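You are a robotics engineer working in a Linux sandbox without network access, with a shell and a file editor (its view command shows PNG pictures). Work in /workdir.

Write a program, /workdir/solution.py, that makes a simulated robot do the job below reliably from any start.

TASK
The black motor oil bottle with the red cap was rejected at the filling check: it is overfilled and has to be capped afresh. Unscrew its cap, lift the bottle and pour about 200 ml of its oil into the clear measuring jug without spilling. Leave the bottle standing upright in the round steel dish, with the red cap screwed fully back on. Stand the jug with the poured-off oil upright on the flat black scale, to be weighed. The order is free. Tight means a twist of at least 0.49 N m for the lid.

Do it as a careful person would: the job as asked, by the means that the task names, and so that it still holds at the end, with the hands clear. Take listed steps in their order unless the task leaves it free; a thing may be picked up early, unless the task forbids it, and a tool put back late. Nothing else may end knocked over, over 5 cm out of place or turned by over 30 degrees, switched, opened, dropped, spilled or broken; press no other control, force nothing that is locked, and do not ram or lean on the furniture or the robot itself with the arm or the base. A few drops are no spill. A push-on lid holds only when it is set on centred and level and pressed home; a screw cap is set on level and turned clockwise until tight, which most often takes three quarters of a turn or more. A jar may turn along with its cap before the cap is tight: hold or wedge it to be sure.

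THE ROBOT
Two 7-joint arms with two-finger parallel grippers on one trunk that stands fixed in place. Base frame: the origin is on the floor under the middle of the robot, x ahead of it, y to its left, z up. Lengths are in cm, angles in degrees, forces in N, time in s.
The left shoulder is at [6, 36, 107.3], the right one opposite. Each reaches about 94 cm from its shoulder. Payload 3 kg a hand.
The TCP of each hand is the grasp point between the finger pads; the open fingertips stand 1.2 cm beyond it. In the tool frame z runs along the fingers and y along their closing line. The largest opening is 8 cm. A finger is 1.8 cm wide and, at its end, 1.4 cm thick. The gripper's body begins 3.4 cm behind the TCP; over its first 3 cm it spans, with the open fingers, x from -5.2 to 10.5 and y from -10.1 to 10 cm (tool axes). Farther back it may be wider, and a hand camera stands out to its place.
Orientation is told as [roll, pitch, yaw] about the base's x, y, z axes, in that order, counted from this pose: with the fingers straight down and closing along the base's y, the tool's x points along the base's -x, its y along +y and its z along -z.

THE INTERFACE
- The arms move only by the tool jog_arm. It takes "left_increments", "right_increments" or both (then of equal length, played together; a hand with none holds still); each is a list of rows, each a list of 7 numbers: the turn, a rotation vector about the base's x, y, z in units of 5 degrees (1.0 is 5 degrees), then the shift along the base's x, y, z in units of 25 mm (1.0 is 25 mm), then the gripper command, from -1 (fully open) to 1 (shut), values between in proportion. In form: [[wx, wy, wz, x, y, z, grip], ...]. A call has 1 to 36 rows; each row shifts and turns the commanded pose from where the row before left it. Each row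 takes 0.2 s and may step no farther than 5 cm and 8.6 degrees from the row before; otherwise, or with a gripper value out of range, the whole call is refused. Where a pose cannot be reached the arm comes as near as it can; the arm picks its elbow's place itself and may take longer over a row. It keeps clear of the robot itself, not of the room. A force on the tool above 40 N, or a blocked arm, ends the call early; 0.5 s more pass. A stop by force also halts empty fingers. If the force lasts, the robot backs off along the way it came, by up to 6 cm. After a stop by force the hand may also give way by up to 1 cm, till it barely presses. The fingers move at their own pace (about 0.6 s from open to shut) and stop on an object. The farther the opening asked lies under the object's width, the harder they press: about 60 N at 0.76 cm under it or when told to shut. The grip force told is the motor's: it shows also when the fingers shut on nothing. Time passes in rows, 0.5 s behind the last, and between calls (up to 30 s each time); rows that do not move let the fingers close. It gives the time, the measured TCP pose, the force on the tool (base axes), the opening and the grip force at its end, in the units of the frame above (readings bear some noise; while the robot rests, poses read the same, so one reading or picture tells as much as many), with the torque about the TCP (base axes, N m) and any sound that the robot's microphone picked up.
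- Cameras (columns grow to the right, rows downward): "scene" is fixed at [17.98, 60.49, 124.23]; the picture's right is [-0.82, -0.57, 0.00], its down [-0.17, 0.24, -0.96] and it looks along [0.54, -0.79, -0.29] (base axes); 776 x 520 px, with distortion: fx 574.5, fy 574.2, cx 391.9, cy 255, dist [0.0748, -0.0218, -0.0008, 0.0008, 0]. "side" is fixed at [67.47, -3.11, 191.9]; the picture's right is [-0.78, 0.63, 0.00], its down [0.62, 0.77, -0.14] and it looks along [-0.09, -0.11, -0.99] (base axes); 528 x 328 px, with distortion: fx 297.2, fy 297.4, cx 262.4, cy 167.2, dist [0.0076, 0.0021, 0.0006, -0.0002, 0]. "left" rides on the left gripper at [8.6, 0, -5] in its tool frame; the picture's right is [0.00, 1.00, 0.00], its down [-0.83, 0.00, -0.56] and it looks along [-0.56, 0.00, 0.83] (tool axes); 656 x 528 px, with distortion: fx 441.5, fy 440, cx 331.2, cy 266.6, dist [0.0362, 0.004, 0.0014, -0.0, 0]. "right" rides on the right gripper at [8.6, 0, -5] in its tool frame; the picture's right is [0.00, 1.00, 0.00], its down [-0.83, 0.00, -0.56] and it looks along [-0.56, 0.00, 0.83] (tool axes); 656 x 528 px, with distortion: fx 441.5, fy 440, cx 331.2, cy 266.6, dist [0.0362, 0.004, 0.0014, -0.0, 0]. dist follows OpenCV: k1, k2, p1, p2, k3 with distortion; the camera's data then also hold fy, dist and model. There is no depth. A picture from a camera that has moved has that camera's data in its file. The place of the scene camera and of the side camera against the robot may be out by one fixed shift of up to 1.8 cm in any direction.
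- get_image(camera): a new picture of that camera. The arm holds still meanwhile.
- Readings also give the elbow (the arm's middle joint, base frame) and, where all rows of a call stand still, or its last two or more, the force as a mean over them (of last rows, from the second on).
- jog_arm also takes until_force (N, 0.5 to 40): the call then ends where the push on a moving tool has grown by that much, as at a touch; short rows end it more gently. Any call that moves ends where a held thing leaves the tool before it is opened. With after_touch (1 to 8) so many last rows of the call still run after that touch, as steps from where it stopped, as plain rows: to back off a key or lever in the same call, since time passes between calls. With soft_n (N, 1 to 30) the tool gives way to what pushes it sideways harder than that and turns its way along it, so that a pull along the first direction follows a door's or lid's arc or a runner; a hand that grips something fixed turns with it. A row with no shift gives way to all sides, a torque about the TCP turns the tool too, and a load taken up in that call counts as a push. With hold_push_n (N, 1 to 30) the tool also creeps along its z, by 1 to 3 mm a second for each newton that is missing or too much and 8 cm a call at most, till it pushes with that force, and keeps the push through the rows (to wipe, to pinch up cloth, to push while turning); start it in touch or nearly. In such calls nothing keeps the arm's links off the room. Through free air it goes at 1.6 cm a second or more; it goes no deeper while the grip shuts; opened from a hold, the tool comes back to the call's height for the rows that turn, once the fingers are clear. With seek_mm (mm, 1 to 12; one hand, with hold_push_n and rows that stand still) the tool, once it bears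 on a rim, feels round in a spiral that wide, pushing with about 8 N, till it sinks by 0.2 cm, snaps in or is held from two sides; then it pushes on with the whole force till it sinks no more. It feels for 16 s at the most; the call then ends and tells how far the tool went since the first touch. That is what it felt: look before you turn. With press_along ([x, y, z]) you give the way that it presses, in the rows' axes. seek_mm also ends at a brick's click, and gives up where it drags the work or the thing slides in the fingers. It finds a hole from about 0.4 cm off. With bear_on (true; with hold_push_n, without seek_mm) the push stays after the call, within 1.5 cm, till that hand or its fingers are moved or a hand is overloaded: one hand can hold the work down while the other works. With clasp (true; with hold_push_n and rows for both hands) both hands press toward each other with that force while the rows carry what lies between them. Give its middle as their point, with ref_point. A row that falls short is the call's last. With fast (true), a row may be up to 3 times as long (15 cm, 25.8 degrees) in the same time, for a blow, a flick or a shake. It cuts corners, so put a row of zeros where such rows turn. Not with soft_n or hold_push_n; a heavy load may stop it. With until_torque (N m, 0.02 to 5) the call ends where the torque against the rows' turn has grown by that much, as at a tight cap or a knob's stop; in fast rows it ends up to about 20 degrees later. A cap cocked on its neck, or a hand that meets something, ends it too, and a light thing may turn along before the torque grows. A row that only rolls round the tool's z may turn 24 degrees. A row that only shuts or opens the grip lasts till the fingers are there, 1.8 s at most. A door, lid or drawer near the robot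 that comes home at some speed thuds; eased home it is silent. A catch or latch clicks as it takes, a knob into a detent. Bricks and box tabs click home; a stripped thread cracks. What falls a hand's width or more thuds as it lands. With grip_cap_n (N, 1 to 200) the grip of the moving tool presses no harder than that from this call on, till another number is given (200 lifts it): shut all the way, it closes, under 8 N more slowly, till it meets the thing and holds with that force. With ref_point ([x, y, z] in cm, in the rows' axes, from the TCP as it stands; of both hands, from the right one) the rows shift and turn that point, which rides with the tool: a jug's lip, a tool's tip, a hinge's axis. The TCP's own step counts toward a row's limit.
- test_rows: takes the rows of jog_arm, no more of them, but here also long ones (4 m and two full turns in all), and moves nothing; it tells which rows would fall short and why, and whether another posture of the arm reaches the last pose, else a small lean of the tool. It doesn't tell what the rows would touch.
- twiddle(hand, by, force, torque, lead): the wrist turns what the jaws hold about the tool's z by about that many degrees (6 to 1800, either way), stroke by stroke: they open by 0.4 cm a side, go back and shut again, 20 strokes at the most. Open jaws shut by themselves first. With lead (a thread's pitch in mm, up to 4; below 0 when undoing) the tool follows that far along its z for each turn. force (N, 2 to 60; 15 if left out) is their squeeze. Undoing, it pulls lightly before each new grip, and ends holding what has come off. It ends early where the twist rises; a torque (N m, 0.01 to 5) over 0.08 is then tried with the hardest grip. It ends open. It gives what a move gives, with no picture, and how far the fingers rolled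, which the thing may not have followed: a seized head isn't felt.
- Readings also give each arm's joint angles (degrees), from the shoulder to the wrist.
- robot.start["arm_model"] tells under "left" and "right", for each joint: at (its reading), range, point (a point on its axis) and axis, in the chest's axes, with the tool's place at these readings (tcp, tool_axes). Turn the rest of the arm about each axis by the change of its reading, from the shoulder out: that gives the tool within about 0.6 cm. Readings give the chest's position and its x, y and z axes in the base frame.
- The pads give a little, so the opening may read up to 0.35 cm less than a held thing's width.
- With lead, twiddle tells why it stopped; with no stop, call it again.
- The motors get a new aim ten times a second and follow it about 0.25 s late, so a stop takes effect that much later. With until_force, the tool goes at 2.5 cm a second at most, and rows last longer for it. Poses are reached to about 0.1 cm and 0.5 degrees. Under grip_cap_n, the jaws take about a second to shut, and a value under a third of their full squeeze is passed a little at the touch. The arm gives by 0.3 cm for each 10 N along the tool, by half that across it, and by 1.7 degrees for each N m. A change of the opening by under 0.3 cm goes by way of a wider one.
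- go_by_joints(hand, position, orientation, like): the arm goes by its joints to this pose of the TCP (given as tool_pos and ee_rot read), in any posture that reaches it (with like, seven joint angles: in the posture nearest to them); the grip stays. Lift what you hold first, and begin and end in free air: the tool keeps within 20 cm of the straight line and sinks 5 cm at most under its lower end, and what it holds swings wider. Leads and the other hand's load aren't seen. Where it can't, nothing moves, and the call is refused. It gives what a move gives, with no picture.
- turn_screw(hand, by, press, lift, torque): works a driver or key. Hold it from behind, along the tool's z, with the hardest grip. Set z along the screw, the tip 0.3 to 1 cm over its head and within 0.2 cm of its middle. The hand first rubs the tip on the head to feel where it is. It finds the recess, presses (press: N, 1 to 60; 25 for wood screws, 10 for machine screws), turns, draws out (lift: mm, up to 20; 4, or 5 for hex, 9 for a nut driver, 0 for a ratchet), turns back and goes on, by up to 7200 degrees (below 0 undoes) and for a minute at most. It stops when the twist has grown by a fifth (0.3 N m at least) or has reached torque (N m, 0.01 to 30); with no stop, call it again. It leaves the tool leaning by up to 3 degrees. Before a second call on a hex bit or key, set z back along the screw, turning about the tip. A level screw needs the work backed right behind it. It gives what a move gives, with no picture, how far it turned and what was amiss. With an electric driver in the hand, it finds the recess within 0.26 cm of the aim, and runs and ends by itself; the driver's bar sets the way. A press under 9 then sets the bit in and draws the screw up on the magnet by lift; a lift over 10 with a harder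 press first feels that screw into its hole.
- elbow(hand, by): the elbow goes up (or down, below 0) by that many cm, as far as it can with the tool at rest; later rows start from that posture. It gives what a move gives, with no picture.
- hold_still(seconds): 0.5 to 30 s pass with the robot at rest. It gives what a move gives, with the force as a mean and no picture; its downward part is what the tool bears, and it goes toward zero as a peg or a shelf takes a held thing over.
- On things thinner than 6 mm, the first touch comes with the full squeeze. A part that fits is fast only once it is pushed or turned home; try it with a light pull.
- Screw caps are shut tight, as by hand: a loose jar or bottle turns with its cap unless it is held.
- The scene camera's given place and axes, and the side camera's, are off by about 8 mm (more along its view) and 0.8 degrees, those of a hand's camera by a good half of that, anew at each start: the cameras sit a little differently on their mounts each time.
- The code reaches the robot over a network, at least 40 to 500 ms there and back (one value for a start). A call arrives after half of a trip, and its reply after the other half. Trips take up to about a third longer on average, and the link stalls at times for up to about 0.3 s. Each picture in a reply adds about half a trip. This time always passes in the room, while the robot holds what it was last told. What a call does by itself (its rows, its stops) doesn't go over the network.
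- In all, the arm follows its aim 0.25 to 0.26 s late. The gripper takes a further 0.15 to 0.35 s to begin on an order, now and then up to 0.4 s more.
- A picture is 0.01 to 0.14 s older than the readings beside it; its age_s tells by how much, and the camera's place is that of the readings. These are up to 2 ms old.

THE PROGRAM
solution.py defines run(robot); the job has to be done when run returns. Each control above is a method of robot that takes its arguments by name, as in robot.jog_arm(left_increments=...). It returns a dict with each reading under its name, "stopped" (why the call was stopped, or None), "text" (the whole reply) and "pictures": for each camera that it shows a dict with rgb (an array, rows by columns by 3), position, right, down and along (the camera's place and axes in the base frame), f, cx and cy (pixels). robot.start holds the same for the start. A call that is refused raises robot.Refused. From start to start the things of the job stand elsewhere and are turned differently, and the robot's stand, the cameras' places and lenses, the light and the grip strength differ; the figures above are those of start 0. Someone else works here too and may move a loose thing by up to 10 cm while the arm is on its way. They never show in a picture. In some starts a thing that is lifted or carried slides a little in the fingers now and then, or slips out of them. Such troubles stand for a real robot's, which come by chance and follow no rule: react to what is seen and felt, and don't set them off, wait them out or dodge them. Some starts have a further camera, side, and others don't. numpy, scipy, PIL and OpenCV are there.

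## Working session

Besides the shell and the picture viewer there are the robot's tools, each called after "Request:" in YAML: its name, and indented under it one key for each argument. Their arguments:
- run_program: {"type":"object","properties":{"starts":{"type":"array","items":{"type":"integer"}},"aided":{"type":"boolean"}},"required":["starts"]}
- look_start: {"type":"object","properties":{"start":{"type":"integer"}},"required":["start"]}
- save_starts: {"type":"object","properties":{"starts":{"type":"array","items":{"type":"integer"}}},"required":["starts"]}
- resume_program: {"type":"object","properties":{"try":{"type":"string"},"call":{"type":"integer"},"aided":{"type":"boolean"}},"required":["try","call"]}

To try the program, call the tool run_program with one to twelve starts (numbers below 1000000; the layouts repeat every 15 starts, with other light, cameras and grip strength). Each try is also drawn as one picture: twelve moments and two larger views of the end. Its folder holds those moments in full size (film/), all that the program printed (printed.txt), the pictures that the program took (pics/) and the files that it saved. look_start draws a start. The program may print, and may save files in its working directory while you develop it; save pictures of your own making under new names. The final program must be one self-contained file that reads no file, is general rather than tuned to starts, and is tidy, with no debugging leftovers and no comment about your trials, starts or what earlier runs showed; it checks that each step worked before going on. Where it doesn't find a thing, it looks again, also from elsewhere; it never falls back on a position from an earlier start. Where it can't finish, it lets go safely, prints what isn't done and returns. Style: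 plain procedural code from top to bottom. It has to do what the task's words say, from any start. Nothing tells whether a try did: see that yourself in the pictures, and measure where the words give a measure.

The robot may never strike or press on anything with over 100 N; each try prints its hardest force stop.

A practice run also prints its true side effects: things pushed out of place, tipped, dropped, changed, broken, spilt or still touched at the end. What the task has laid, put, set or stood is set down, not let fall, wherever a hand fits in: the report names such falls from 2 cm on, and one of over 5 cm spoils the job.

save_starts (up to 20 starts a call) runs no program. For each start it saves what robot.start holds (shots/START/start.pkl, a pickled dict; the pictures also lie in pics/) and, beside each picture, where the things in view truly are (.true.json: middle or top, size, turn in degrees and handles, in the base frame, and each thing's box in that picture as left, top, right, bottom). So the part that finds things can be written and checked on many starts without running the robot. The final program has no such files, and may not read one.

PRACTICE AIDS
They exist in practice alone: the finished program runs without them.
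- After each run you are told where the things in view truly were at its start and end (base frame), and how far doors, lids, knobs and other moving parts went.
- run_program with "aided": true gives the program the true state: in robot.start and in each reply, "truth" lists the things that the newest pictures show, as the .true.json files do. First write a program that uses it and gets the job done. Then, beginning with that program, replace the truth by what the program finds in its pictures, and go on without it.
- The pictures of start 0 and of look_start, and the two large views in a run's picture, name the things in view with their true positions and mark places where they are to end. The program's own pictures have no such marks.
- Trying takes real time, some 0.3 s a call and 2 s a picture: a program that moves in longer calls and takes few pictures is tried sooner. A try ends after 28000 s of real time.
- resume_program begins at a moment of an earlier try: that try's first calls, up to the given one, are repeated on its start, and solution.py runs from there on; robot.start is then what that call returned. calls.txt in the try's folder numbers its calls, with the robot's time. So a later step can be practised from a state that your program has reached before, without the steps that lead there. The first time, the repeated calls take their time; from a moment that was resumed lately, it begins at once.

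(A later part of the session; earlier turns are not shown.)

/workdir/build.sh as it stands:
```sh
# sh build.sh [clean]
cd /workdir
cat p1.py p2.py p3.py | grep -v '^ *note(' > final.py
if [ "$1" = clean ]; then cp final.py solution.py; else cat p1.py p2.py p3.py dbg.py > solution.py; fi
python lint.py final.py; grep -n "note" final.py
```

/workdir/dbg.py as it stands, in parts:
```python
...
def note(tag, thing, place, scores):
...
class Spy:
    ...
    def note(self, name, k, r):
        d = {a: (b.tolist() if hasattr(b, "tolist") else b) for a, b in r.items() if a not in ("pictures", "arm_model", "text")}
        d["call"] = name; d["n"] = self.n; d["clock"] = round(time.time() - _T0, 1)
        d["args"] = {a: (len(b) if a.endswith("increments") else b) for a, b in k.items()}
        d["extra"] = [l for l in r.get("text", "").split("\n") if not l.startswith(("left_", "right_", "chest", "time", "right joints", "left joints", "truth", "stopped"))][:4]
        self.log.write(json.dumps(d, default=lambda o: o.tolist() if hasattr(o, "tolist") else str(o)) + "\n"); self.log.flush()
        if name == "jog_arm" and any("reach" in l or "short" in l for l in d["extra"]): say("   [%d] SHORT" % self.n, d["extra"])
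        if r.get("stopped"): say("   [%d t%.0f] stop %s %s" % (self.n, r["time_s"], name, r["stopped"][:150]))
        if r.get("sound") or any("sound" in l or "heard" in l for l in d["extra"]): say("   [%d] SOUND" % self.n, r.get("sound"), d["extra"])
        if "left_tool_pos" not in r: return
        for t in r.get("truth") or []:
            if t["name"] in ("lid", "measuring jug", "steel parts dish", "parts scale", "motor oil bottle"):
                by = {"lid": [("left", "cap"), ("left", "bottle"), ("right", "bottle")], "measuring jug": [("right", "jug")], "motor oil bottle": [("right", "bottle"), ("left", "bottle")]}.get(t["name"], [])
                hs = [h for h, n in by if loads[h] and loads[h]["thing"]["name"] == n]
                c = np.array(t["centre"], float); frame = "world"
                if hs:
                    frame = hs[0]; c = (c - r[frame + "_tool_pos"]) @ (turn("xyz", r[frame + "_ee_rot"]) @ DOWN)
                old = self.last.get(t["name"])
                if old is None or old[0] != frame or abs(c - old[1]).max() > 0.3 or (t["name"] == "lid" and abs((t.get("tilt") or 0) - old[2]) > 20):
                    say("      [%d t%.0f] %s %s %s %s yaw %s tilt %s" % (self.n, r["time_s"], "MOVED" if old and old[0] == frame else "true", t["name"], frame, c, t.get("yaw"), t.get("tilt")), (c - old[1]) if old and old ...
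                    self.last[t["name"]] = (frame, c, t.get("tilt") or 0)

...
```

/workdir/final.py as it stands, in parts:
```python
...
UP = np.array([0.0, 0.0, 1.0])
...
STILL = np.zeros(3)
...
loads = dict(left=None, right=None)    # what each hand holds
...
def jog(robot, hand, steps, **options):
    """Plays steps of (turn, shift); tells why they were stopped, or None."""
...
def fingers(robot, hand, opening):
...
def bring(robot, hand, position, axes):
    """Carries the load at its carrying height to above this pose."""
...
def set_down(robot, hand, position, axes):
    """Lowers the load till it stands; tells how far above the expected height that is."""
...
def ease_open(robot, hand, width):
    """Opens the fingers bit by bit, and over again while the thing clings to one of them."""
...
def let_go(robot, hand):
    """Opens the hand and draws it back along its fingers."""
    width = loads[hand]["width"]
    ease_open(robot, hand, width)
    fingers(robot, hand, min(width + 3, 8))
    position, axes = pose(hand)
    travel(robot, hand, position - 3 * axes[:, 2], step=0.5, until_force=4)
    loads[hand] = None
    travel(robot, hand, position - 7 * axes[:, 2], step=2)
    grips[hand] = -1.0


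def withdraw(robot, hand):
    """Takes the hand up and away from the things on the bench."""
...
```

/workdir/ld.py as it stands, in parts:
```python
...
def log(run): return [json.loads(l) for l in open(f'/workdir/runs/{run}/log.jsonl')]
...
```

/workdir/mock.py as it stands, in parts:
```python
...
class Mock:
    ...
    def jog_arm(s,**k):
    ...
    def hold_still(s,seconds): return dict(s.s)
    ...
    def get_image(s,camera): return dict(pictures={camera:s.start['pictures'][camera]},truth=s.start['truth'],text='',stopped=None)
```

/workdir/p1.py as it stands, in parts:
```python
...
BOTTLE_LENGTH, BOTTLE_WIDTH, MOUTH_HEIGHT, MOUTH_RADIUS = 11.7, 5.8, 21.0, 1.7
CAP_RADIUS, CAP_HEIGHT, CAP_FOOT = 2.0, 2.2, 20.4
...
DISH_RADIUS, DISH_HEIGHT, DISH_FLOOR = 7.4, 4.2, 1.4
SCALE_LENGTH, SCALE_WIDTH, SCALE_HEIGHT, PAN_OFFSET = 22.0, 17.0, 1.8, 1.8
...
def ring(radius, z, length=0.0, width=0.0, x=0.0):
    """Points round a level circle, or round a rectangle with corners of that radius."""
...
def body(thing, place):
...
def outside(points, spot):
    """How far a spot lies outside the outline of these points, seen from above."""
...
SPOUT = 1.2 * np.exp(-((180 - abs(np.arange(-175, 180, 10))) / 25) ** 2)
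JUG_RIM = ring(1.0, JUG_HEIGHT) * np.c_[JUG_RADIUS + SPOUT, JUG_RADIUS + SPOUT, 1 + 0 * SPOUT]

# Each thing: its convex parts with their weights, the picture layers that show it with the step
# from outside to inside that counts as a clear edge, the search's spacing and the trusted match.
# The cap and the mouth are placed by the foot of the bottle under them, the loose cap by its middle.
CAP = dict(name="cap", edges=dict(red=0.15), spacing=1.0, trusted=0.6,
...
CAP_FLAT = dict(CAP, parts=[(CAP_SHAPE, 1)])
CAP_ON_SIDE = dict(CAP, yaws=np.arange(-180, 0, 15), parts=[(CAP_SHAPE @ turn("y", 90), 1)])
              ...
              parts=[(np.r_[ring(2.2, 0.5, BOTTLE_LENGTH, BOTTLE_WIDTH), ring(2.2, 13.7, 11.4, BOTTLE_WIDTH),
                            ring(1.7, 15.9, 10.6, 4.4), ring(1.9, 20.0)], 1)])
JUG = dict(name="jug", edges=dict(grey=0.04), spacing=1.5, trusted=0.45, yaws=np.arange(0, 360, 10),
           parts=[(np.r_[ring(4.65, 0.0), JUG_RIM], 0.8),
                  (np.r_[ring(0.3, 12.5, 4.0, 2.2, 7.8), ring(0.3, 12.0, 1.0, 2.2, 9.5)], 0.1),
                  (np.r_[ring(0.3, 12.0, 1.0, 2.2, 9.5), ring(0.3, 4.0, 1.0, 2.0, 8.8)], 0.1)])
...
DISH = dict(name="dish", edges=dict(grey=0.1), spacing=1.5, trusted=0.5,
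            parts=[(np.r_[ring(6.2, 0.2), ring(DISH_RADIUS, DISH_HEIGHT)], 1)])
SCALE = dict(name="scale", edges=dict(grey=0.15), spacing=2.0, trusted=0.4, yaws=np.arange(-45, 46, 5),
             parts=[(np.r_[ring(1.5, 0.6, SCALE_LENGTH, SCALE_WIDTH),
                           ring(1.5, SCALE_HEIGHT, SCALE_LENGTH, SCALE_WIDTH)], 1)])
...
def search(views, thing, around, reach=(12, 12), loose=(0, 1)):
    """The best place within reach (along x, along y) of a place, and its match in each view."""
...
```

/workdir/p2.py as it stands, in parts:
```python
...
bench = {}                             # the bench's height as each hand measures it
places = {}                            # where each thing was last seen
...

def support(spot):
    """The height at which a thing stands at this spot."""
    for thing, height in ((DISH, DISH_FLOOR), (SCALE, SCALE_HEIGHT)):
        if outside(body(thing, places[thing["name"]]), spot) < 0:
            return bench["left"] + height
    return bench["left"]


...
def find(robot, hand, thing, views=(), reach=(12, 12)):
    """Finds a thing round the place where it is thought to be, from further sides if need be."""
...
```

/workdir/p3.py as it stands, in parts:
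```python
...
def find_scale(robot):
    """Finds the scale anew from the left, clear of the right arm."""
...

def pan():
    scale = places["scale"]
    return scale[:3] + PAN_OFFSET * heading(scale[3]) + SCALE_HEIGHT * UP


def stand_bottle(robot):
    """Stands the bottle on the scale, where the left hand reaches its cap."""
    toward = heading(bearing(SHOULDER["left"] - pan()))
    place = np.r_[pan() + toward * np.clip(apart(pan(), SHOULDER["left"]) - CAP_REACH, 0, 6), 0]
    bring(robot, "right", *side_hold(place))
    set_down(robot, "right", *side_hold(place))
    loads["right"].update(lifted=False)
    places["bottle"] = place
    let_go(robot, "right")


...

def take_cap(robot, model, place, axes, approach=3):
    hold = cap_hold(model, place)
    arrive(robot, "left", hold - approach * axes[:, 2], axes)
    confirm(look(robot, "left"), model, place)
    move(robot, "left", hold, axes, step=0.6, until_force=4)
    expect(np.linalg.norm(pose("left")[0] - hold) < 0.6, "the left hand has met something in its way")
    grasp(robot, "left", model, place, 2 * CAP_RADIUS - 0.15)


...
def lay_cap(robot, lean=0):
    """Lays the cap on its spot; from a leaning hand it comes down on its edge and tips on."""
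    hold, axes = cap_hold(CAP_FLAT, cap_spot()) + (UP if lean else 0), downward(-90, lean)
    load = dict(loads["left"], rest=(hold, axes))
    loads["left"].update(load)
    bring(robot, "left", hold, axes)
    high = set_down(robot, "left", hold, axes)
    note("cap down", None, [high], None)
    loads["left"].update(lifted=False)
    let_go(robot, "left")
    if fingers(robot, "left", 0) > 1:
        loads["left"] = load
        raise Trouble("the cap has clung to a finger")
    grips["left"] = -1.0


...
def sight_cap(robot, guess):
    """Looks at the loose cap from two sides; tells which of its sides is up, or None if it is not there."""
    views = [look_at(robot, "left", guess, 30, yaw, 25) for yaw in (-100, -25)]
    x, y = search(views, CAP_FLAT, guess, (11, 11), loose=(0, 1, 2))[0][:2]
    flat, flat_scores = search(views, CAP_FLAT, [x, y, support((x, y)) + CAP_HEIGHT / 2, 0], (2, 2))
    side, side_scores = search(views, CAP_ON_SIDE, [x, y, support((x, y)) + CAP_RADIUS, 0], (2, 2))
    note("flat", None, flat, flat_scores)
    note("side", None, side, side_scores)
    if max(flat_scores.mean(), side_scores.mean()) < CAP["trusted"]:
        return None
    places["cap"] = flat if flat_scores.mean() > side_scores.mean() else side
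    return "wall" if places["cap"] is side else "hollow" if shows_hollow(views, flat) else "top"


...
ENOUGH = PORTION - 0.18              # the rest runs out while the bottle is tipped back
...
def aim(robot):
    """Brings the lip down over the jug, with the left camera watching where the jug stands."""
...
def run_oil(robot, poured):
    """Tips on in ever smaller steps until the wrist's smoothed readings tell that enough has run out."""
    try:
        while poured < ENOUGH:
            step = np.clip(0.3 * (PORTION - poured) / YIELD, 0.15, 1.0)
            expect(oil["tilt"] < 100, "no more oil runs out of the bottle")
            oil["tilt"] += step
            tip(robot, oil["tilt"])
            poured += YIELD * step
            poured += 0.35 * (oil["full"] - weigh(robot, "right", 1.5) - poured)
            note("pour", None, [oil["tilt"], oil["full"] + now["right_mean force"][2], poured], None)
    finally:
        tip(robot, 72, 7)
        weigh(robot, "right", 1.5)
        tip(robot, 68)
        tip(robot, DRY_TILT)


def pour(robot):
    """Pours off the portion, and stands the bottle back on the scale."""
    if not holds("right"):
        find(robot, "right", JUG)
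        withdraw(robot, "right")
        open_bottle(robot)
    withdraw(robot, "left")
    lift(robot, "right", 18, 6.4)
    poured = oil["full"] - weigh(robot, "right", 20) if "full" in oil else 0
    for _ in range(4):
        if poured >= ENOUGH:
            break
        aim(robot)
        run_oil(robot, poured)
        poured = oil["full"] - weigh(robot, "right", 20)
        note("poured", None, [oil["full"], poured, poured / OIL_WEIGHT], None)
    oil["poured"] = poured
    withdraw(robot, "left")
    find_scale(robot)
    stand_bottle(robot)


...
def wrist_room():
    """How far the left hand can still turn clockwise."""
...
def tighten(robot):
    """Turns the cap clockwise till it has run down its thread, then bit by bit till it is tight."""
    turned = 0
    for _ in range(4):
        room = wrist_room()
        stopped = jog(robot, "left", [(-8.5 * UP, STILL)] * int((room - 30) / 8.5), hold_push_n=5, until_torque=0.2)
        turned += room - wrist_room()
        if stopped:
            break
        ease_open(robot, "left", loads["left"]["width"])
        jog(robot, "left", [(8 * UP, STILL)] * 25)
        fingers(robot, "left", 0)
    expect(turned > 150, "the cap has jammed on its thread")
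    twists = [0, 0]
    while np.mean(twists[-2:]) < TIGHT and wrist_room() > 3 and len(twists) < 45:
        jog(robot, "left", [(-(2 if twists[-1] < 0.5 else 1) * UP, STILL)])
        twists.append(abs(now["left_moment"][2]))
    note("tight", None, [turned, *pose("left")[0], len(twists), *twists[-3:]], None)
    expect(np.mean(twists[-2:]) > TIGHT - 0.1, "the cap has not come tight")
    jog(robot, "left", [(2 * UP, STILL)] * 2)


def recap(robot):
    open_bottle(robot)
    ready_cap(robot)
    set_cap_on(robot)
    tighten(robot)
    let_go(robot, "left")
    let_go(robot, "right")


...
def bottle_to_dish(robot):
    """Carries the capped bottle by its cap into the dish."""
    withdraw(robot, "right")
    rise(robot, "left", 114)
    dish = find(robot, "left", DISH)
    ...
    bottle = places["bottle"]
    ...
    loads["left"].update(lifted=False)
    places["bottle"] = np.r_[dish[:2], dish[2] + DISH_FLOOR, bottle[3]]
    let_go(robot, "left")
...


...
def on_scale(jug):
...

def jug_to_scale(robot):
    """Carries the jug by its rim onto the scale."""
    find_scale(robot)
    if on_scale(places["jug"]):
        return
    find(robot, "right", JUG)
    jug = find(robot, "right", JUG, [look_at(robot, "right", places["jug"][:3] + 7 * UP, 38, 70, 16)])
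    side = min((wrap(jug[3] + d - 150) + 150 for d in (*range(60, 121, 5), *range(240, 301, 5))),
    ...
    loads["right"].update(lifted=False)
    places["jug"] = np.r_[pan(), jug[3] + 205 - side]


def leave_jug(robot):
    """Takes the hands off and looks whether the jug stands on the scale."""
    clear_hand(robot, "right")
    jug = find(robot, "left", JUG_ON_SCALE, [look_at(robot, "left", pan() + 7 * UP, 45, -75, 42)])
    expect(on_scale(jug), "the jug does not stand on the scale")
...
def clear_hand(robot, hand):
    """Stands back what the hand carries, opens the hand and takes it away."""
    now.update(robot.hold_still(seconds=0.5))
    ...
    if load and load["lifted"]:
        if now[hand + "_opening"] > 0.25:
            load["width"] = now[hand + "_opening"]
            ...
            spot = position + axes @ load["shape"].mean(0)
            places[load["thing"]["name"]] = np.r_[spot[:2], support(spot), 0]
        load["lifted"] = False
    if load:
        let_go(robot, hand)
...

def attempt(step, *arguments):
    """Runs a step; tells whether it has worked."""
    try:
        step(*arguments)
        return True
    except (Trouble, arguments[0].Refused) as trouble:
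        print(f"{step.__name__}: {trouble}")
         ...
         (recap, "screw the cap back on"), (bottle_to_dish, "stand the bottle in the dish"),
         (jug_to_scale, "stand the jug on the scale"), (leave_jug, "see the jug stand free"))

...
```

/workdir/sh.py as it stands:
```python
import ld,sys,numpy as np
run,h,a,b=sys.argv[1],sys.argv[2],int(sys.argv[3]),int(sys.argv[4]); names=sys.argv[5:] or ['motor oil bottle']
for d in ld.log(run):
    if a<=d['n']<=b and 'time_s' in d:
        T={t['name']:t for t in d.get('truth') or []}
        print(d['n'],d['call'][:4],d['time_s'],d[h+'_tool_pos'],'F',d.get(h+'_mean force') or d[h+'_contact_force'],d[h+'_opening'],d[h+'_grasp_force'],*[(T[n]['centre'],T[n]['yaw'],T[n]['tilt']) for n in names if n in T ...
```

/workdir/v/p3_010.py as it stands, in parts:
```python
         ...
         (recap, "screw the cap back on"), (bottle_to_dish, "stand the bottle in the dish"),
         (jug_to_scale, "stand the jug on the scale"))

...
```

```bash
cd /workdir; python - <<'EOF'
def sub(path, old, new):
    s = open(path).read()
    assert s.count(old) == 1, (path, old[:60], s.count(old))
    open(path, "w").write(s.replace(old, new))
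sub("p1.py", '''JUG_RIM = ring(''', '''LABEL = np.array([[x, BOTTLE_WIDTH / 2 - 0.1, z] for x in (-4.4, 4.4) for z in (2.4, 11.0)])
JUG_RIM = ring(''')
sub("p1.py", '''ring(1.9, 20.0)], 1)])''', '''ring(1.9, 20.0)], 1),
                     (LABEL, -1), (LABEL * [1, -1, 1], -1)])''')
sub("p1.py", '''# Each thing: its convex parts with their weights, the picture layers that show it with the step
# from outside to inside that counts as a clear edge, the search's spacing and the trusted match.
''', '''# Each thing: its convex parts with their weights (below 0 for a pale part on a black body), the
# picture layers that show it with the step from outside to inside that counts as a clear edge,
# the search's spacing and the match that is trusted.
''')
sub("p2.py", '''def support(spot):
    """The height at which a thing stands at this spot."""
    for thing, height in ((DISH, DISH_FLOOR), (SCALE, SCALE_HEIGHT)):
        if outside(body(thing, places[thing["name"]]), spot) < 0:
            return bench["left"] + height
    return bench["left"]
''', '''def support(hand, spot):
    """The height, as this hand measures it, at which a thing stands at this spot."""
    for thing, height in ((DISH, DISH_FLOOR), (SCALE, SCALE_HEIGHT)):
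        if outside(body(thing, places[thing["name"]]), spot) < 0:
            return bench[hand] + height
    return bench[hand]
''')
sub("p3.py", '''    flat, flat_scores = search(views, CAP_FLAT, [x, y, support((x, y)) + CAP_HEIGHT / 2, 0], (2, 2))
    side, side_scores = search(views, CAP_ON_SIDE, [x, y, support((x, y)) + CAP_RADIUS, 0], (2, 2))
''', '''    z = support("left", (x, y))
    flat, flat_scores = search(views, CAP_FLAT, [x, y, z + CAP_HEIGHT / 2, 0], (2, 2))
    side, side_scores = search(views, CAP_ON_SIDE, [x, y, z + CAP_RADIUS, 0], (2, 2))
''')
sub("p3.py", "support(spot), 0]", "support(hand, spot), 0]")
sub("p3.py", '''    for _ in range(4):
        if poured >= ENOUGH:
            break
        aim(robot)''', '''    while poured < ENOUGH:
        aim(robot)''')
sub("p3.py", '''def recap(robot):
''', '''def recap(robot):
    """Screws the cap on while the right hand holds the bottle; a cap that sits badly is taken off first."""
''')
sub("p3.py", '''def jug_to_scale(robot):
    """Carries the jug by its rim onto the scale."""
    find_scale(robot)
    if on_scale(places["jug"]):
        return
    find(robot, "right", JUG)
''', '''def carry_jug(robot):
    """Carries the jug by its rim onto the scale."""
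    places["jug"][2] = support("right", places["jug"])
    find(robot, "right", JUG)
''')
sub("p3.py", '''def leave_jug(robot):
    """Takes the hands off and looks whether the jug stands on the scale."""
    clear_hand(robot, "right")
''', '''def jug_to_scale(robot):
    """Stands the jug on the scale, takes the hand off and looks whether it stands there."""
    find_scale(robot)
    if not on_scale(places["jug"]):
        carry_jug(robot)
    clear_hand(robot, "right")
''')
sub("p3.py", '''         (jug_to_scale, "stand the jug on the scale"), (leave_jug, "see the jug stand free"))''', '''         (jug_to_scale, "stand the jug on the scale"))''')
sub("dbg.py", '''{"lid": [("left", "cap"), ("left", "bottle"), ("right", "bottle")]''', '''{"lid": [("left", "cap"), ("left", "bottle")]''')
EOF
sh build.sh; for s in 56 62; do python sh.py 019_start$s right $([ $s = 56 ] && echo "235 241" || echo "232 238") "measuring jug"; done; python sh.py 019_start66 right 264 272 "measuring jug"; python sh.py 019_start55 left 199 204;  grep -h "find scale\|confirm" runs/019_start*/notes.txt | grep -v "cap\|mouth" | awk '{k=$2" "$3; v=$NF; gsub(/[\[\]]/,"",v); if ($2=="confirm") {v=$0; sub(/.*\] \[/,"",v); split(v,a," "); v=a[1]} ; if (v=="") {v=$(NF-1); gsub(/[\[\]]/,"",v)}; L[k]=L[k]" "v} END {for (k in L) print k":"L[k]}'
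```

```text
undefined set() unused {'run', '_'} long []
359:    """Shuts the hand on a thing and notes how it lies in the hand and where it was taken from."""
235 hold 506.1 [61.08, -38.82, 99.19] F [-0.08, 0.09, 0.16] 3.56 0.1 ([66.8, -40.5, 87.2], 88.0, 0)  
237 jog_ 511.0 [61.63, -38.96, 93.34] F [0.5, -0.5, 0.4] 3.56 0.1 ([66.8, -40.5, 87.2], 88.0, 0)  
238 jog_ 512.6 [61.63, -38.97, 93.37] F [0.14, -0.36, 0.09] 0.35 68.3 ([66.7, -40.0, 87.3], 94.0, 1)  
239 jog_ 514.1 [61.65, -38.99, 94.86] F [0.5, 0.0, -1.1] 0.35 68.2 ([66.8, -40.0, 88.8], 94.0, 1)  
240 hold 516.0 [61.64, -39.0, 94.89] F [-0.08, -0.04, -1.69] 0.35 67.8 ([66.7, -40.0, 88.9], 94.0, 1)  
241 jog_ 517.2 [61.67, -38.87, 96.77] F [0.5, -0.2, -1.8] 0.35 68.1 ([66.7, -39.9, 90.7], 94.0, 1)  
232 hold 426.5 [64.86, -34.36, 99.08] F [-0.05, 0.06, -0.08] 3.62 0.0 ([70.3, -33.2, 87.2], 121.0, 0)  
234 jog_ 430.5 [65.25, -34.29, 93.27] F [0.0, -0.4, -0.2] 3.62 0.1 ([70.3, -33.2, 87.2], 121.0, 0)  
235 jog_ 431.6 [65.28, -34.3, 93.26] F [0.03, 0.19, -0.27] 0.27 68.1 ([70.2, -32.9, 87.3], 125.0, 1)  
236 jog_ 432.8 [65.3, -34.46, 94.83] F [-0.7, 0.7, -1.3] 0.24 68.0 ([70.2, -33.0, 88.9], 125.0, 1)  
237 hold 434.3 [65.3, -34.45, 94.88] F [0.07, -0.17, -1.72] 0.24 67.4 ([70.2, -33.0, 88.9], 125.0, 1)  
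238 jog_ 435.3 [65.2, -34.24, 96.93] F [-0.3, -0.3, -1.9] 0.24 68.3 ([70.1, -32.8, 91.0], 125.0, 1)  
264 hold 536.7 [67.45, -23.51, 94.58] F [0.03, -0.14, -1.61] 0.32 67.9 ([72.5, -24.8, 88.8], 91.0, 2)  
265 jog_ 538.0 [67.5, -23.48, 96.75] F [1.3, -0.7, -0.6] 0.39 0.0 ([71.7, -26.1, 88.1], 89.0, 10)  
266 jog_ 539.1 [67.71, -22.58, 96.62] F [-0.2, 0.4, -1.1] 0.02 48.8 ([73.0, -25.6, 87.2], 86.0, 0) stopped in row 2 (right hand): the held thing left the tool; the commanded pose is now the 
267 hold 540.4 [67.7, -22.72, 96.62] F [0.07, 0.16, 0.16] 0.02 48.1 ([73.0, -25.6, 87.2], 86.0, 0)  
268 jog_ 541.4 [67.69, -22.72, 96.63] F [0.3, 0.0, 0.5] 0.02 48.4 ([73.0, -25.6, 87.2], 86.0, 0)  
269 jog_ 542.5 [67.7, -22.72, 96.62] F [-0.11, -0.1, 0.12] 0.02 48.5 ([73.0, -25.6, 87.2], 86.0, 0)  
270 hold 543.8 [67.7, -22.72, 96.63] F [-0.19, 0.02, 0.0] 0.02 48.4 ([73.0, -25.6, 87.2], 86.0, 0)  
271 jog_ 545.2 [67.7, -22.72, 96.63] F [-0.05, 0.02, 0.09] 1.11 0.0 ([73.0, -25.6, 87.2], 86.0, 0)  
272 jog_ 546.6 [67.7, -22.72, 96.62] F [0.02, 0.04, 0.1] 1.9 0.1 ([73.0, -25.6, 87.2], 86.0, 0)  
199 jog_ 381.1 [71.55, 4.65, 103.76] F [0.0, 0.1, 0.8] 7.98 0.1 ([71.5, 4.6, 92.9], -1.0, 0)  
200 jog_ 382.5 [71.55, 4.67, 103.81] F [0.16, 0.13, -0.04] 3.84 68.0 ([71.5, 4.6, 92.9], -1.0, 0)  
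201 jog_ 383.7 [71.51, 4.59, 105.21] F [0.1, 0.3, -7.9] 3.84 68.1 ([71.5, 4.5, 94.3], 0.0, 0)  
202 hold 385.3 [71.54, 4.59, 105.21] F [0.07, -0.21, -8.38] 3.84 68.1 ([71.5, 4.5, 94.3], 0.0, 0)  
203 jog_ 386.5 [71.47, 4.73, 107.47] F [0.2, 0.4, -0.5] 0.01 3.2 ([70.8, 4.9, 92.9], 6.0, 0)  
204 hold 387.6 [71.45, 4.74, 107.46] F [0.32, 0.28, 0.03] 0.01 50.8 ([70.8, 4.9, 92.9], 6.0, 0)  
confirm dish: 0.35 0.22 0.25 0.47 0.32 0.38 0.25 0.26 0.22 0.33 0.44 0.33
confirm jug: 0.42 0.23 0.44 0.48 0.21 0.36 0.58 0.3 0.34 0.48 0.24 0.39 0.46 0.24 -0.02 0.31 0.46 0.2 0.04 0.37 0.38 0.25 0.36 0.47 0.2 0.38 0.6 0.29 0.37 0.64 0.29 0.31 0.6 0.29 0.41 0.63 0.3 0.44 0.42
find scale: 0.57 0.66 0.5 0.54 0.6 0.6 0.5 0.59 0.59 0.56 0.63 0.63 0.57 0.66 0.63 0.61 0.55 0.6 0.55 0.56 0.56 0.62 0.47 0.54 0.64 0.62 0.51 0.6 0.62 0.58 0.6 0.63 0.59 0.66 0.64 0.6 0.65 0.42 0.42
confirm scale: 0.39 0.54 0.53 0.56 0.54 0.48 0.41 0.54 0.55 0.57 0.57 0.31
```

```bash
cd /workdir; python - <<'EOF'
import ld,glob,os,numpy as np
held=[];empty=[]
for r in sorted(glob.glob('runs/01[5689]_start*')):
    try: L=ld.log(os.path.basename(r))
    except Exception: continue
    o=[(d['right_opening'],d['right_grasp_force']) for d in L if 'right_opening' in d and d['right_opening']<1 and d['right_grasp_force']>30]
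    h=[a for a,b in o if a>0.08]
    if h: held.append((min(h),round(max(b for a,b in o))))
    empty+=[d[s+'_opening'] for d in L for s in ('left','right') if s+'_opening' in d and d[s+'_opening']<=0.15]
print(sorted(held)); print(len(empty),max(empty),min(empty))
EOF
```

```text
[(0.24, 63), (0.24, 68), (0.25, 68), (0.25, 68), (0.25, 69), (0.26, 66), (0.27, 68), (0.27, 69), (0.3, 69), (0.32, 64), (0.32, 68), (0.32, 69), (0.33, 64), (0.34, 60), (0.35, 69), (0.37, 68), (0.38, 66), (0.4, 69), (0.41, 60), (0.41, 68), (0.41, 69), (0.42, 63), (0.44, 62), (0.45, 66)]
27 0.03 0.0
```

```bash
cd /workdir; python - <<'EOF'
def sub(path, old, new):
    s = open(path).read()
    assert s.count(old) == 1, (path, old[:60], s.count(old))
    open(path, "w").write(s.replace(old, new))
sub("p3.py", '''_opening"] > 0.25:''', '''_opening"] > 0.12:''')
sub("p2.py", '''    width = loads[hand]["width"]
    ease_open(robot, hand, width)''', '''    loads[hand].update(lifted=False)
    width = loads[hand]["width"]
    ease_open(robot, hand, width)''')
sub("p3.py", '''    loads["right"].update(lifted=False)
    places["bottle"] = place
''', '''    places["bottle"] = place
''')
sub("p3.py", '''    load = dict(loads["left"], rest=(hold, axes))
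    loads["left"].update(load)
    bring(robot, "left", hold, axes)
    high = set_down(robot, "left", hold, axes)
    note("cap down", None, [high], None)
    loads["left"].update(lifted=False)
    let_go(robot, "left")
    if fingers(robot, "left", 0) > 1:
        loads["left"] = load
''', '''    load = loads["left"]
    load.update(rest=(hold, axes))
    bring(robot, "left", hold, axes)
    set_down(robot, "left", hold, axes)
    let_go(robot, "left")
    if fingers(robot, "left", 0) > 1:
        loads["left"] = dict(load, lifted=True)
''')
sub("p3.py", '''    loads["left"].update(lifted=False)
    places["bottle"] = np.r_[dish''', '''    places["bottle"] = np.r_[dish''')
sub("p3.py", '''    loads["right"].update(lifted=False)
    places["jug"] = np.r_[pan(), jug[3] + 205 - side]
''', '''    places["jug"] = np.r_[pan(), jug[3] + 205 - side]
    let_go(robot, "right")
''')
sub("p3.py", '''    clear_hand(robot, "right")
    jug = find(''', '''    withdraw(robot, "right")
    jug = find(''')
sub("p3.py", '''on the scale")
    clear_hand(robot, "left")
''', '''on the scale")
    withdraw(robot, "left")
''')
sub("p3.py", '''        load["lifted"] = False
    if load:''', '''    if load:''')
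sub("p3.py", '''        room = wrist_room()
        stopped = jog(robot, "left", [(-8.5 * UP, STILL)] * int((room - 30) / 8.5), hold_push_n=5, until_torque=0.2)
        turned += room - wrist_room()
''', '''        free = wrist_room()
        stopped = jog(robot, "left", [(-8.5 * UP, STILL)] * int((free - 30) / 8.5), hold_push_n=5, until_torque=0.2)
        turned += free - wrist_room()
''')
sub("p3.py", '''def pan():
''', '''def pan():
    """The middle of the scale's pan."""
''')
sub("p3.py", '''def take_cap(robot, model, place, axes, approach=3):
''', '''def take_cap(robot, model, place, axes, approach=3):
    """Grips the cap, on the bottle or loose, after a last look whether it is still there."""
''')
sub("p3.py", '''    """Stands back what the hand carries, opens the hand and takes it away."""''', '''    """Stands back what the hand carries, or notes where it was lost; then opens and withdraws the hand."""''')
sub("p3.py", '''def attempt(step, *arguments):
    """Runs a step; tells whether it has worked."""
    try:
        step(*arguments)
        return True
    except (Trouble, arguments[0].Refused) as trouble:''', '''def attempt(step, robot, *arguments):
    """Runs a step; tells whether it has worked."""
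    try:
        step(robot, *arguments)
        return True
    except (Trouble, robot.Refused) as trouble:''')
EOF
sh build.sh clean; sed -n '/the bottle in the right hand/,$p' final.py | sed -n '1,135p'; grep -n "QUICK =" dbg.py
```

```text
undefined set() unused {'_', 'run'} long []
359:    """Shuts the hand on a thing and notes how it lies in the hand and where it was taken from."""
934:    """Stands back what the hand carries, or notes where it was lost; then opens and withdraws the hand."""
# ---------------------------------------------------------------- the bottle in the right hand

HOLD_HEIGHT, HOLD_SHORT = 10.0, 2.6    # the grip: above the bottle's foot, short of its middle
CAP_REACH = 74.0                       # how far from its shoulder the left hand can work a cap


def side_hold(bottle):
    axes = turn("z", bottle[3]) @ LEVEL
    return bottle[:3] + HOLD_HEIGHT * UP - HOLD_SHORT * axes[:, 2], axes


def take_bottle(robot):
    """Grips the standing bottle from the side while the left camera watches; tells what its top is."""
    top = find_bottle(robot)
    bottle = places["bottle"]
    hold, axes = side_hold(bottle)
    if pose("right")[1][2, 2] < -0.5:
        repose(robot, [48, -15, 114], [0, 90, 180], [64, 26, -14, 131, -125, 71, -15])
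    if np.linalg.norm(pose("right")[0] - hold) > 10:
        travel(robot, "right", np.r_[(hold - 16 * axes[:, 2])[:2], pose("right")[0][2]], axes)
        travel(robot, "right", hold - 16 * axes[:, 2], axes)
    arrive(robot, "right", hold - 6.5 * axes[:, 2], axes)
    confirm(look(robot, "left"), top, bottle)
    move(robot, "right", hold, axes, step=0.5, until_force=4)
    expect(apart(pose("right")[0], hold) < 0.8, "the right hand has met something in its way")
    confirm(look(robot, "left"), top, bottle)
    grasp(robot, "right", BOTTLE, bottle, BOTTLE_WIDTH - 0.2)
    return top


def find_scale(robot):
    """Finds the scale anew from the left, clear of the right arm."""
    find(robot, "left", SCALE, [look_at(robot, "left", places["scale"][:3], 52, -75, 38)])
    withdraw(robot, "left")


def pan():
    """The middle of the scale's pan."""
    scale = places["scale"]
    return scale[:3] + PAN_OFFSET * heading(scale[3]) + SCALE_HEIGHT * UP


def stand_bottle(robot):
    """Stands the bottle on the scale, where the left hand reaches its cap."""
    toward = heading(bearing(SHOULDER["left"] - pan()))
    place = np.r_[pan() + toward * np.clip(apart(pan(), SHOULDER["left"]) - CAP_REACH, 0, 6), 0]
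    bring(robot, "right", *side_hold(place))
    set_down(robot, "right", *side_hold(place))
    places["bottle"] = place
    let_go(robot, "right")


def sight_top(robot, top):
    """Looks closely, from two sides, at the cap or mouth of the bottle that the right hand holds."""
    guess = places["bottle"]
    for distance, yaws in ((17, (-105, -60)), (26, (-90, -45))):
        views = [look_at(robot, "left", guess[:3] + 21 * UP, distance, guess[3] + yaw, 40) for yaw in yaws]
        place, scores = search(views, top, guess, (3, 3), loose=(0, 1, 2))
        if scores.mean() > top["trusted"] and abs(place[2] - guess[2]) < 1:
            places["bottle"] = place
            return place
    raise Trouble(f"the {top['name']} is not to be seen")


# ---------------------------------------------------------------- the cap in the left hand

def cap_hold(model, place):
    return body(model, place).mean(0) + 0.25 * UP


def take_cap(robot, model, place, axes, approach=3):
    """Grips the cap, on the bottle or loose, after a last look whether it is still there."""
    hold = cap_hold(model, place)
    arrive(robot, "left", hold - approach * axes[:, 2], axes)
    confirm(look(robot, "left"), model, place)
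    move(robot, "left", hold, axes, step=0.6, until_force=4)
    expect(np.linalg.norm(pose("left")[0] - hold) < 0.6, "the left hand has met something in its way")
    grasp(robot, "left", model, place, 2 * CAP_RADIUS - 0.15)


def cap_spot():
    """Where the loose cap's middle is to lie: left of the scale, or left of the dish if that is in the way."""
    spot = places["scale"] + [-4, 22, CAP_HEIGHT / 2, 0]
    if apart(spot, places["dish"]) < 20:
        spot[1] = places["dish"][1] + 21
    return spot


def lay_cap(robot, lean=0):
    """Lays the cap on its spot; from a leaning hand it comes down on its edge and tips on."""
    hold, axes = cap_hold(CAP_FLAT, cap_spot()) + (UP if lean else 0), downward(-90, lean)
    load = loads["left"]
    load.update(rest=(hold, axes))
    bring(robot, "left", hold, axes)
    set_down(robot, "left", hold, axes)
    let_go(robot, "left")
    if fingers(robot, "left", 0) > 1:
        loads["left"] = dict(load, lifted=True)
        raise Trouble("the cap has clung to a finger")
    grips["left"] = -1.0


def open_bottle(robot):
    """Takes hold of the bottle and, if its cap is on, unscrews the cap and lays it down."""
    top = take_bottle(robot)
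    if apart(places["bottle"], SHOULDER["left"]) > CAP_REACH + 0.7:
        lift(robot, "right", 1.5 + max(pan()[2] - places["bottle"][2], 0), 6.4)
        stand_bottle(robot)
        take_bottle(robot)
    if top is CAP:
        take_cap(robot, CAP, sight_top(robot, CAP), DOWN)
        for _ in range(3):
            now.update(robot.twiddle(hand="left", by=-540, force=40, torque=2, lead=-3))
            if "come off" in str(now["stopped"]):
                break
        expect(holds("left") and "come off" in str(now["stopped"]), "the cap has not come off")
        travel(robot, "left", pose("left")[0] + 3 * UP, step=0.5, until_force=8)
        loads["left"].update(lifted=True, clear=pose("left")[0][2], weight=0)
        lay_cap(robot)


def sight_cap(robot, guess):
    """Looks at the loose cap from two sides; tells which of its sides is up, or None if it is not there."""
    views = [look_at(robot, "left", guess, 30, yaw, 25) for yaw in (-100, -25)]
    x, y = search(views, CAP_FLAT, guess, (11, 11), loose=(0, 1, 2))[0][:2]
    z = support("left", (x, y))
    flat, flat_scores = search(views, CAP_FLAT, [x, y, z + CAP_HEIGHT / 2, 0], (2, 2))
    side, side_scores = search(views, CAP_ON_SIDE, [x, y, z + CAP_RADIUS, 0], (2, 2))
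    if max(flat_scores.mean(), side_scores.mean()) < CAP["trusted"]:
        return None
    places["cap"] = flat if flat_scores.mean() > side_scores.mean() else side
    return "wall" if places["cap"] is side else "hollow" if shows_hollow(views, flat) else "top"


def seek_cap(robot):
6:QUICK = False
```

```bash
cd /workdir; cp final.py v/final_020.py; cmp final.py solution.py && echo same
```

```text
same
```

Request:
run_program:
  starts: [116,117,118,119]

```text
start 116: the program ran to its end; ended at 596 s after 289 calls; force stops 0; side effects: none; picture: runs/020_start116/film.png
truly, at the start (base frame, cm): motor oil bottle middle [72.0, 5.0, 92.9], turned 0.0 degrees; measuring jug middle [66.8, -40.5, 87.2], turned 88.0 degrees; parts dish top [63.4, 38.3, 81.4], turned -96.0 degrees; parts scale pan top [71.8, 5.0, 81.8], turned -90.0 degrees; lid middle [72.0, 5.0, 103.3], turned 0.0 degrees; steel parts dish middle [63.4, 38.3, 82.1], turned -96.0 degrees; parts scale middle [70.0, 5.0, 80.9], turned -90.0 degrees; parts scale tare button middle [61.4, -0.5, 81.9], slid to -0.0 (shut 0.0, open 0.2)
truly, at the end (base frame, cm): motor oil bottle middle [63.3, 38.5, 92.5], turned 0.0 degrees; measuring jug middle [70.7, 5.6, 89.0], turned 139.0 degrees; parts dish top [63.4, 38.3, 81.4], turned -96.0 degrees; lid middle [63.3, 38.5, 103.0], turned 178.0 degrees; steel parts dish middle [63.4, 38.3, 82.1], turned -96.0 degrees
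truly, parts that move: parts scale tare button slides from 0 (shut) to 2 (open) mm: -0 at the start, -0 to -0 on the way, -0 at the end; battery pack latch turns from 0 (shut) to 14 (open) degrees: -0 at the start, -0 to -0 on the way, -0 at the end; crankshaft turns from 0 (shut) to 360 (open) degrees: 0 at the start, 0 to 0 on the way, 0 at the end; centre stand turns from 85 (shut) to 0 (open) degrees: -0 at the start, -0 to -0 on the way, -0 at the end
Done: about 192 ml poured.

start 117: the program ran to its end; ended at 601 s after 311 calls; force stops 0; side effects: none; picture: runs/020_start117/film.png
truly, at the start (base frame, cm): motor oil bottle middle [77.0, 5.0, 92.9], turned 0.0 degrees; measuring jug middle [76.3, -19.7, 87.2], turned -42.0 degrees; parts dish top [70.0, 53.8, 81.4], turned -119.0 degrees; parts scale pan top [76.8, 5.0, 81.8], turned -90.0 degrees; lid middle [77.0, 5.0, 103.3], turned 0.0 degrees
truly, at the end (base frame, cm): motor oil bottle middle [70.0, 53.7, 92.5], turned -1.0 degrees; measuring jug middle [77.7, 3.8, 89.0], turned -33.0 degrees; parts dish top [70.0, 53.8, 81.4], turned -119.0 degrees; parts scale pan top [76.8, 5.0, 81.8], turned -90.0 degrees; lid middle [70.0, 53.7, 103.0], turned 179.0 degrees
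truly, parts that move: crankshaft turns from 0 (shut) to 360 (open) degrees: 0 at the start, 0 to 0 on the way, 0 at the end; engine spark plug turns from 0 (shut) to 360 (open) degrees: 0 at the start, 0 to 0 on the way, 0 at the end; parts scale tare button slides from 0 (shut) to 2 (open) mm: -0 at the start, -0 to -0 on the way, -0 at the end; battery pack latch turns from 0 (shut) to 14 (open) degrees: -0 at the start, -0 to -0 on the way, -0 at the end
Done: about 193 ml poured.

start 118: the program ran to its end; ended at 645 s after 292 calls; force stops 0; side effects: none; picture: runs/020_start118/film.png
truly, at the start (base frame, cm): motor oil bottle middle [72.0, 5.0, 92.9], turned 0.0 degrees; measuring jug middle [68.7, -26.4, 87.2], turned 121.0 degrees; parts dish top [67.0, 27.8, 81.4], turned -145.0 degrees; parts scale pan top [71.8, 5.0, 81.8], turned -90.0 degrees; lid middle [72.0, 5.0, 103.3], turned 0.0 degrees; steel parts dish middle [67.0, 27.8, 82.1], turned -145.0 degrees
truly, at the end (base frame, cm): motor oil bottle middle [67.0, 27.8, 92.5], turned 0.0 degrees; measuring jug middle [70.5, 5.4, 89.0], turned 149.0 degrees; parts scale pan top [71.8, 5.0, 81.8], turned -90.0 degrees; lid middle [67.0, 27.8, 103.0], turned 179.0 degrees; steel parts dish middle [67.0, 27.8, 82.1], turned -145.0 degrees
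truly, parts that move: engine spark plug turns from 0 (shut) to 360 (open) degrees: 0 at the start, 0 to 0 on the way, 0 at the end; parts scale tare button slides from 0 (shut) to 2 (open) mm: -0 at the start, -0 to -0 on the way, -0 at the end; battery pack latch turns from 0 (shut) to 14 (open) degrees: -0 at the start, -0 to -0 on the way, -0 at the end; vice jaw slides from 0 (shut) to 60 (open) mm: 36 at the start, 36 to 36 on the way, 36 at the end
Done: about 202 ml poured.

start 119: the program ran to its end; ended at 677 s after 330 calls; force stops 0; side effects: none; picture: runs/020_start119/film.png
truly, at the start (base frame, cm): motor oil bottle middle [72.0, 0.0, 92.9], turned 0.0 degrees; measuring jug middle [65.2, -44.8, 87.2], turned 149.0 degrees; parts dish top [70.9, 21.9, 81.4], turned 135.0 degrees; parts scale pan top [71.8, 0.0, 81.8], turned -90.0 degrees; lid middle [72.0, 0.0, 103.3], turned 0.0 degrees
truly, at the end (base frame, cm): motor oil bottle middle [70.9, 21.8, 92.5], turned 0.0 degrees; measuring jug middle [70.5, 0.5, 89.0], turned 149.0 degrees; parts dish top [70.9, 21.9, 81.4], turned 135.0 degrees; parts scale pan top [71.8, 0.0, 81.8], turned -90.0 degrees; lid middle [70.9, 21.8, 103.0], turned 160.0 degrees; steel parts dish middle [70.9, 21.9, 82.1], turned 135.0 degrees
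truly, parts that move: parts scale tare button slides from 0 (shut) to 2 (open) mm: -0 at the start, -0 to -0 on the way, -0 at the end; battery pack latch turns from 0 (shut) to 14 (open) degrees: -0 at the start, -0 to -0 on the way, -0 at the end; crankshaft turns from 0 (shut) to 360 (open) degrees: 0 at the start, 0 to 0 on the way, 0 at the end; centre stand turns from 85 (shut) to 0 (open) degrees: -0 at the start, -0 to -0 on the way, -0 at the end; pliers handle turns from -3 (shut) to 28 (open) degrees: -0 at the start, -0 to -0 on the way, -0 at the end
jug_to_scale: the jug is not seen where it should be
Done: about 196 ml poured.
```

```bash
cd /workdir
cat > ends.py <<'EOF'
import sys,glob,os,cv2,numpy as np
ims=[]
for run in sys.argv[1:]:
    f=sorted(glob.glob(f'runs/{run}/pics/*_left.png'),key=lambda f:int(os.path.basename(f).split('_')[0]))[-1]
    im=cv2.imread(f)[:390,130:560].copy(); cv2.putText(im,run[4:],(5,385),0,.7,(0,255,255),2); ims.append(im)
while len(ims)%2: ims.append(0*ims[0])
cv2.imwrite('v/m.png',np.vstack([np.hstack(ims[:len(ims)//2]),np.hstack(ims[len(ims)//2:])]))
EOF
python ends.py 020_start116 020_start117 020_start118 020_start119; head -c 600 runs/020_start116/calls.txt; echo; grep -n "until_torque" -A16 runs/020_start116/calls.txt | cut -c1-140 | head -20
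```

```text
1 1.8 s jog_arm
2 3.0 s hold_still
3 3.2 s get_image
4 5.4 s jog_arm
5 6.6 s hold_still
6 6.8 s get_image
7 8.9 s jog_arm
8 10.1 s hold_still
9 10.2 s get_image
10 12.6 s jog_arm
11 13.8 s hold_still
12 14.0 s get_image
13 16.1 s jog_arm
14 17.3 s hold_still
15 17.5 s get_image
16 28.4 s jog_arm
17 30.4 s jog_arm
18 31.6 s hold_still
19 31.8 s get_image
20 34.0 s jog_arm
21 35.1 s hold_still
22 35.3 s get_image
23 37.5 s jog_arm
24 38.6 s hold_still
25 38.8 s get_image
26 41.3 s jog_arm
27 42.4 s hold_still
28 42.6 s get_image
29 44.7 s jog_arm
30 45.9 s hold_still
31 46.0 s get_image
32 53.4 
```

View /workdir/v/m.png

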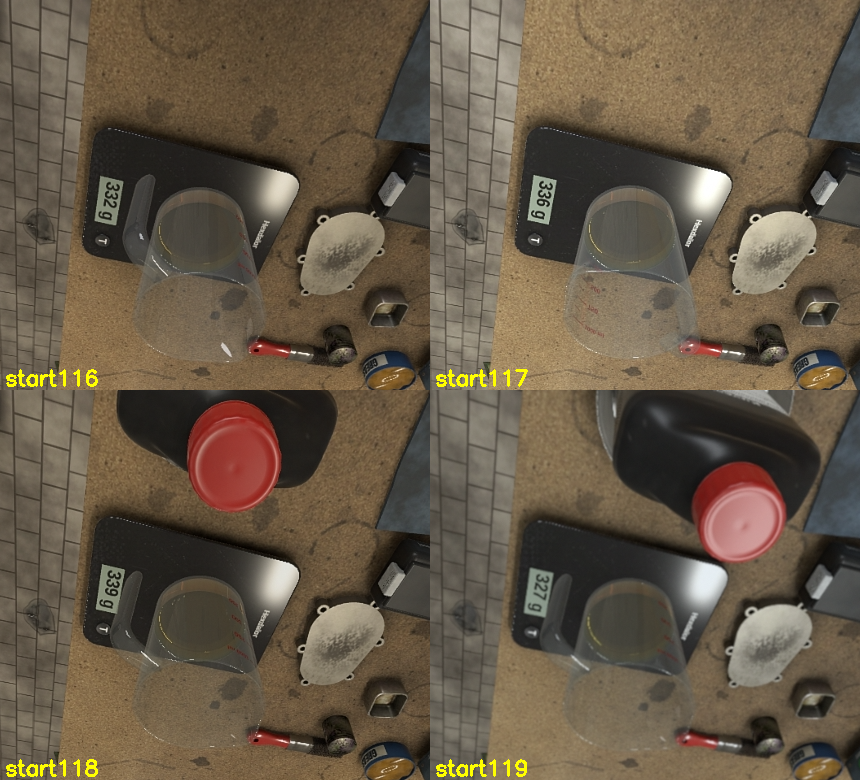

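```bash
cd /workdir; python - <<'EOF'
import ld
for d in ld.log('019_start62'):
    if 150<=d['n']<=171 and 'left_tool_pos' in d:
        T={t['name']:t for t in d.get('truth') or []}
        print(d['n'],d['call'],d['left_tool_pos'],d['left_ee_rot'][2],d['left_moment'][2],d['left_opening'],d['right_opening'],d['left_joint angles'][6],T.get('lid',{}).get('yaw'),T.get('motor oil bottle',{}).get('yaw'))
EOF
```

```text
150 jog_arm [71.66, 4.42, 107.43] 79.2 -0.01 3.8 5.64 104.4 79.0 0.0
151 jog_arm [71.73, 4.45, 105.96] 79.2 0.0 3.8 5.64 104.3 79.0 0.0
152 jog_arm [71.73, 4.46, 105.96] 79.2 0.02 3.8 5.64 104.3 79.0 0.0
153 jog_arm [71.75, 4.58, 104.43] 79.2 0.01 3.8 5.64 104.0 79.0 0.0
154 jog_arm [71.66, 4.44, 104.13] -171.7 -0.37 3.8 5.64 -135.3 -172.0 1.0
155 jog_arm [71.65, 4.44, 104.13] -172.4 -0.09 3.8 5.64 -136.0 -172.0 0.0
156 jog_arm [71.64, 4.45, 104.13] -174.5 0.42 3.8 5.64 -138.0 -174.0 0.0
157 jog_arm [71.64, 4.48, 104.13] -176.7 0.49 3.8 5.64 -140.2 -177.0 0.0
158 jog_arm [71.62, 4.43, 104.13] -178.6 0.55 3.8 5.64 -141.9 -178.0 0.0
159 jog_arm [71.62, 4.39, 104.13] -179.9 0.62 3.8 5.64 -143.1 -180.0 -1.0
160 jog_arm [71.62, 4.42, 104.13] 179.2 0.66 3.8 5.64 -144.0 179.0 -1.0
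161 jog_arm [71.62, 4.44, 104.13] 178.4 0.7 3.8 5.64 -144.8 179.0 -1.0
162 jog_arm [71.63, 4.46, 104.13] 177.3 0.7 3.8 5.64 -145.8 178.0 -1.0
163 jog_arm [71.63, 4.42, 104.12] 179.4 -0.31 3.8 5.64 -143.8 180.0 1.0
164 jog_arm [71.63, 4.35, 104.25] -179.0 -0.01 4.41 5.64 -142.3 179.0 0.0
165 jog_arm [71.63, 4.36, 104.25] -179.0 -0.03 5.2 5.64 -142.3 179.0 0.0
166 hold_still [71.63, 4.35, 104.25] -179.0 0.01 5.2 5.64 -142.3 179.0 0.0
167 jog_arm [71.63, 4.36, 104.25] -179.0 -0.01 6.82 5.64 -142.3 179.0 0.0
168 jog_arm [71.62, 4.36, 107.2] -179.0 0.0 6.82 5.64 -142.9 179.0 0.0
169 jog_arm [71.64, 4.46, 111.23] -179.0 0.0 6.82 5.64 -143.8 179.0 0.0
170 jog_arm [71.65, 4.47, 111.24] -179.0 -0.03 6.82 6.22 -143.8 179.0 0.0
171 jog_arm [71.65, 4.47, 111.25] -179.0 0.04 6.82 7.04 -143.8 179.0 0.0
```

```bash
cd /workdir; cat > e8.py <<'EOF'
import numpy as np
def run(robot):
    def go(turn, z, grip, n=1):
        return robot.jog_arm(left_increments=[[0, 0, turn / 5, 0, 0, z / 2.5, grip]] * n)
    def show(tag):
        r = robot.hold_still(seconds=0.6); T = {t["name"]: t for t in r.get("truth") or []}
        print(tag, r["left_ee_rot"][2], r["left_moment"][2], T.get("lid", {}).get("yaw"), T.get("motor oil bottle", {}).get("yaw"))
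    robot.get_image(camera="left")
    go(0, -0.5, -0.8, 14); go(0, 0, 1); show("gripped")
    for k in range(6):
        go(-0.7, 0, 1); show("cw")
    for k in range(12):
        go(1, 0, 1); show("ccw")
EOF
cp e8.py solution.py
```

```text
(no output)
```

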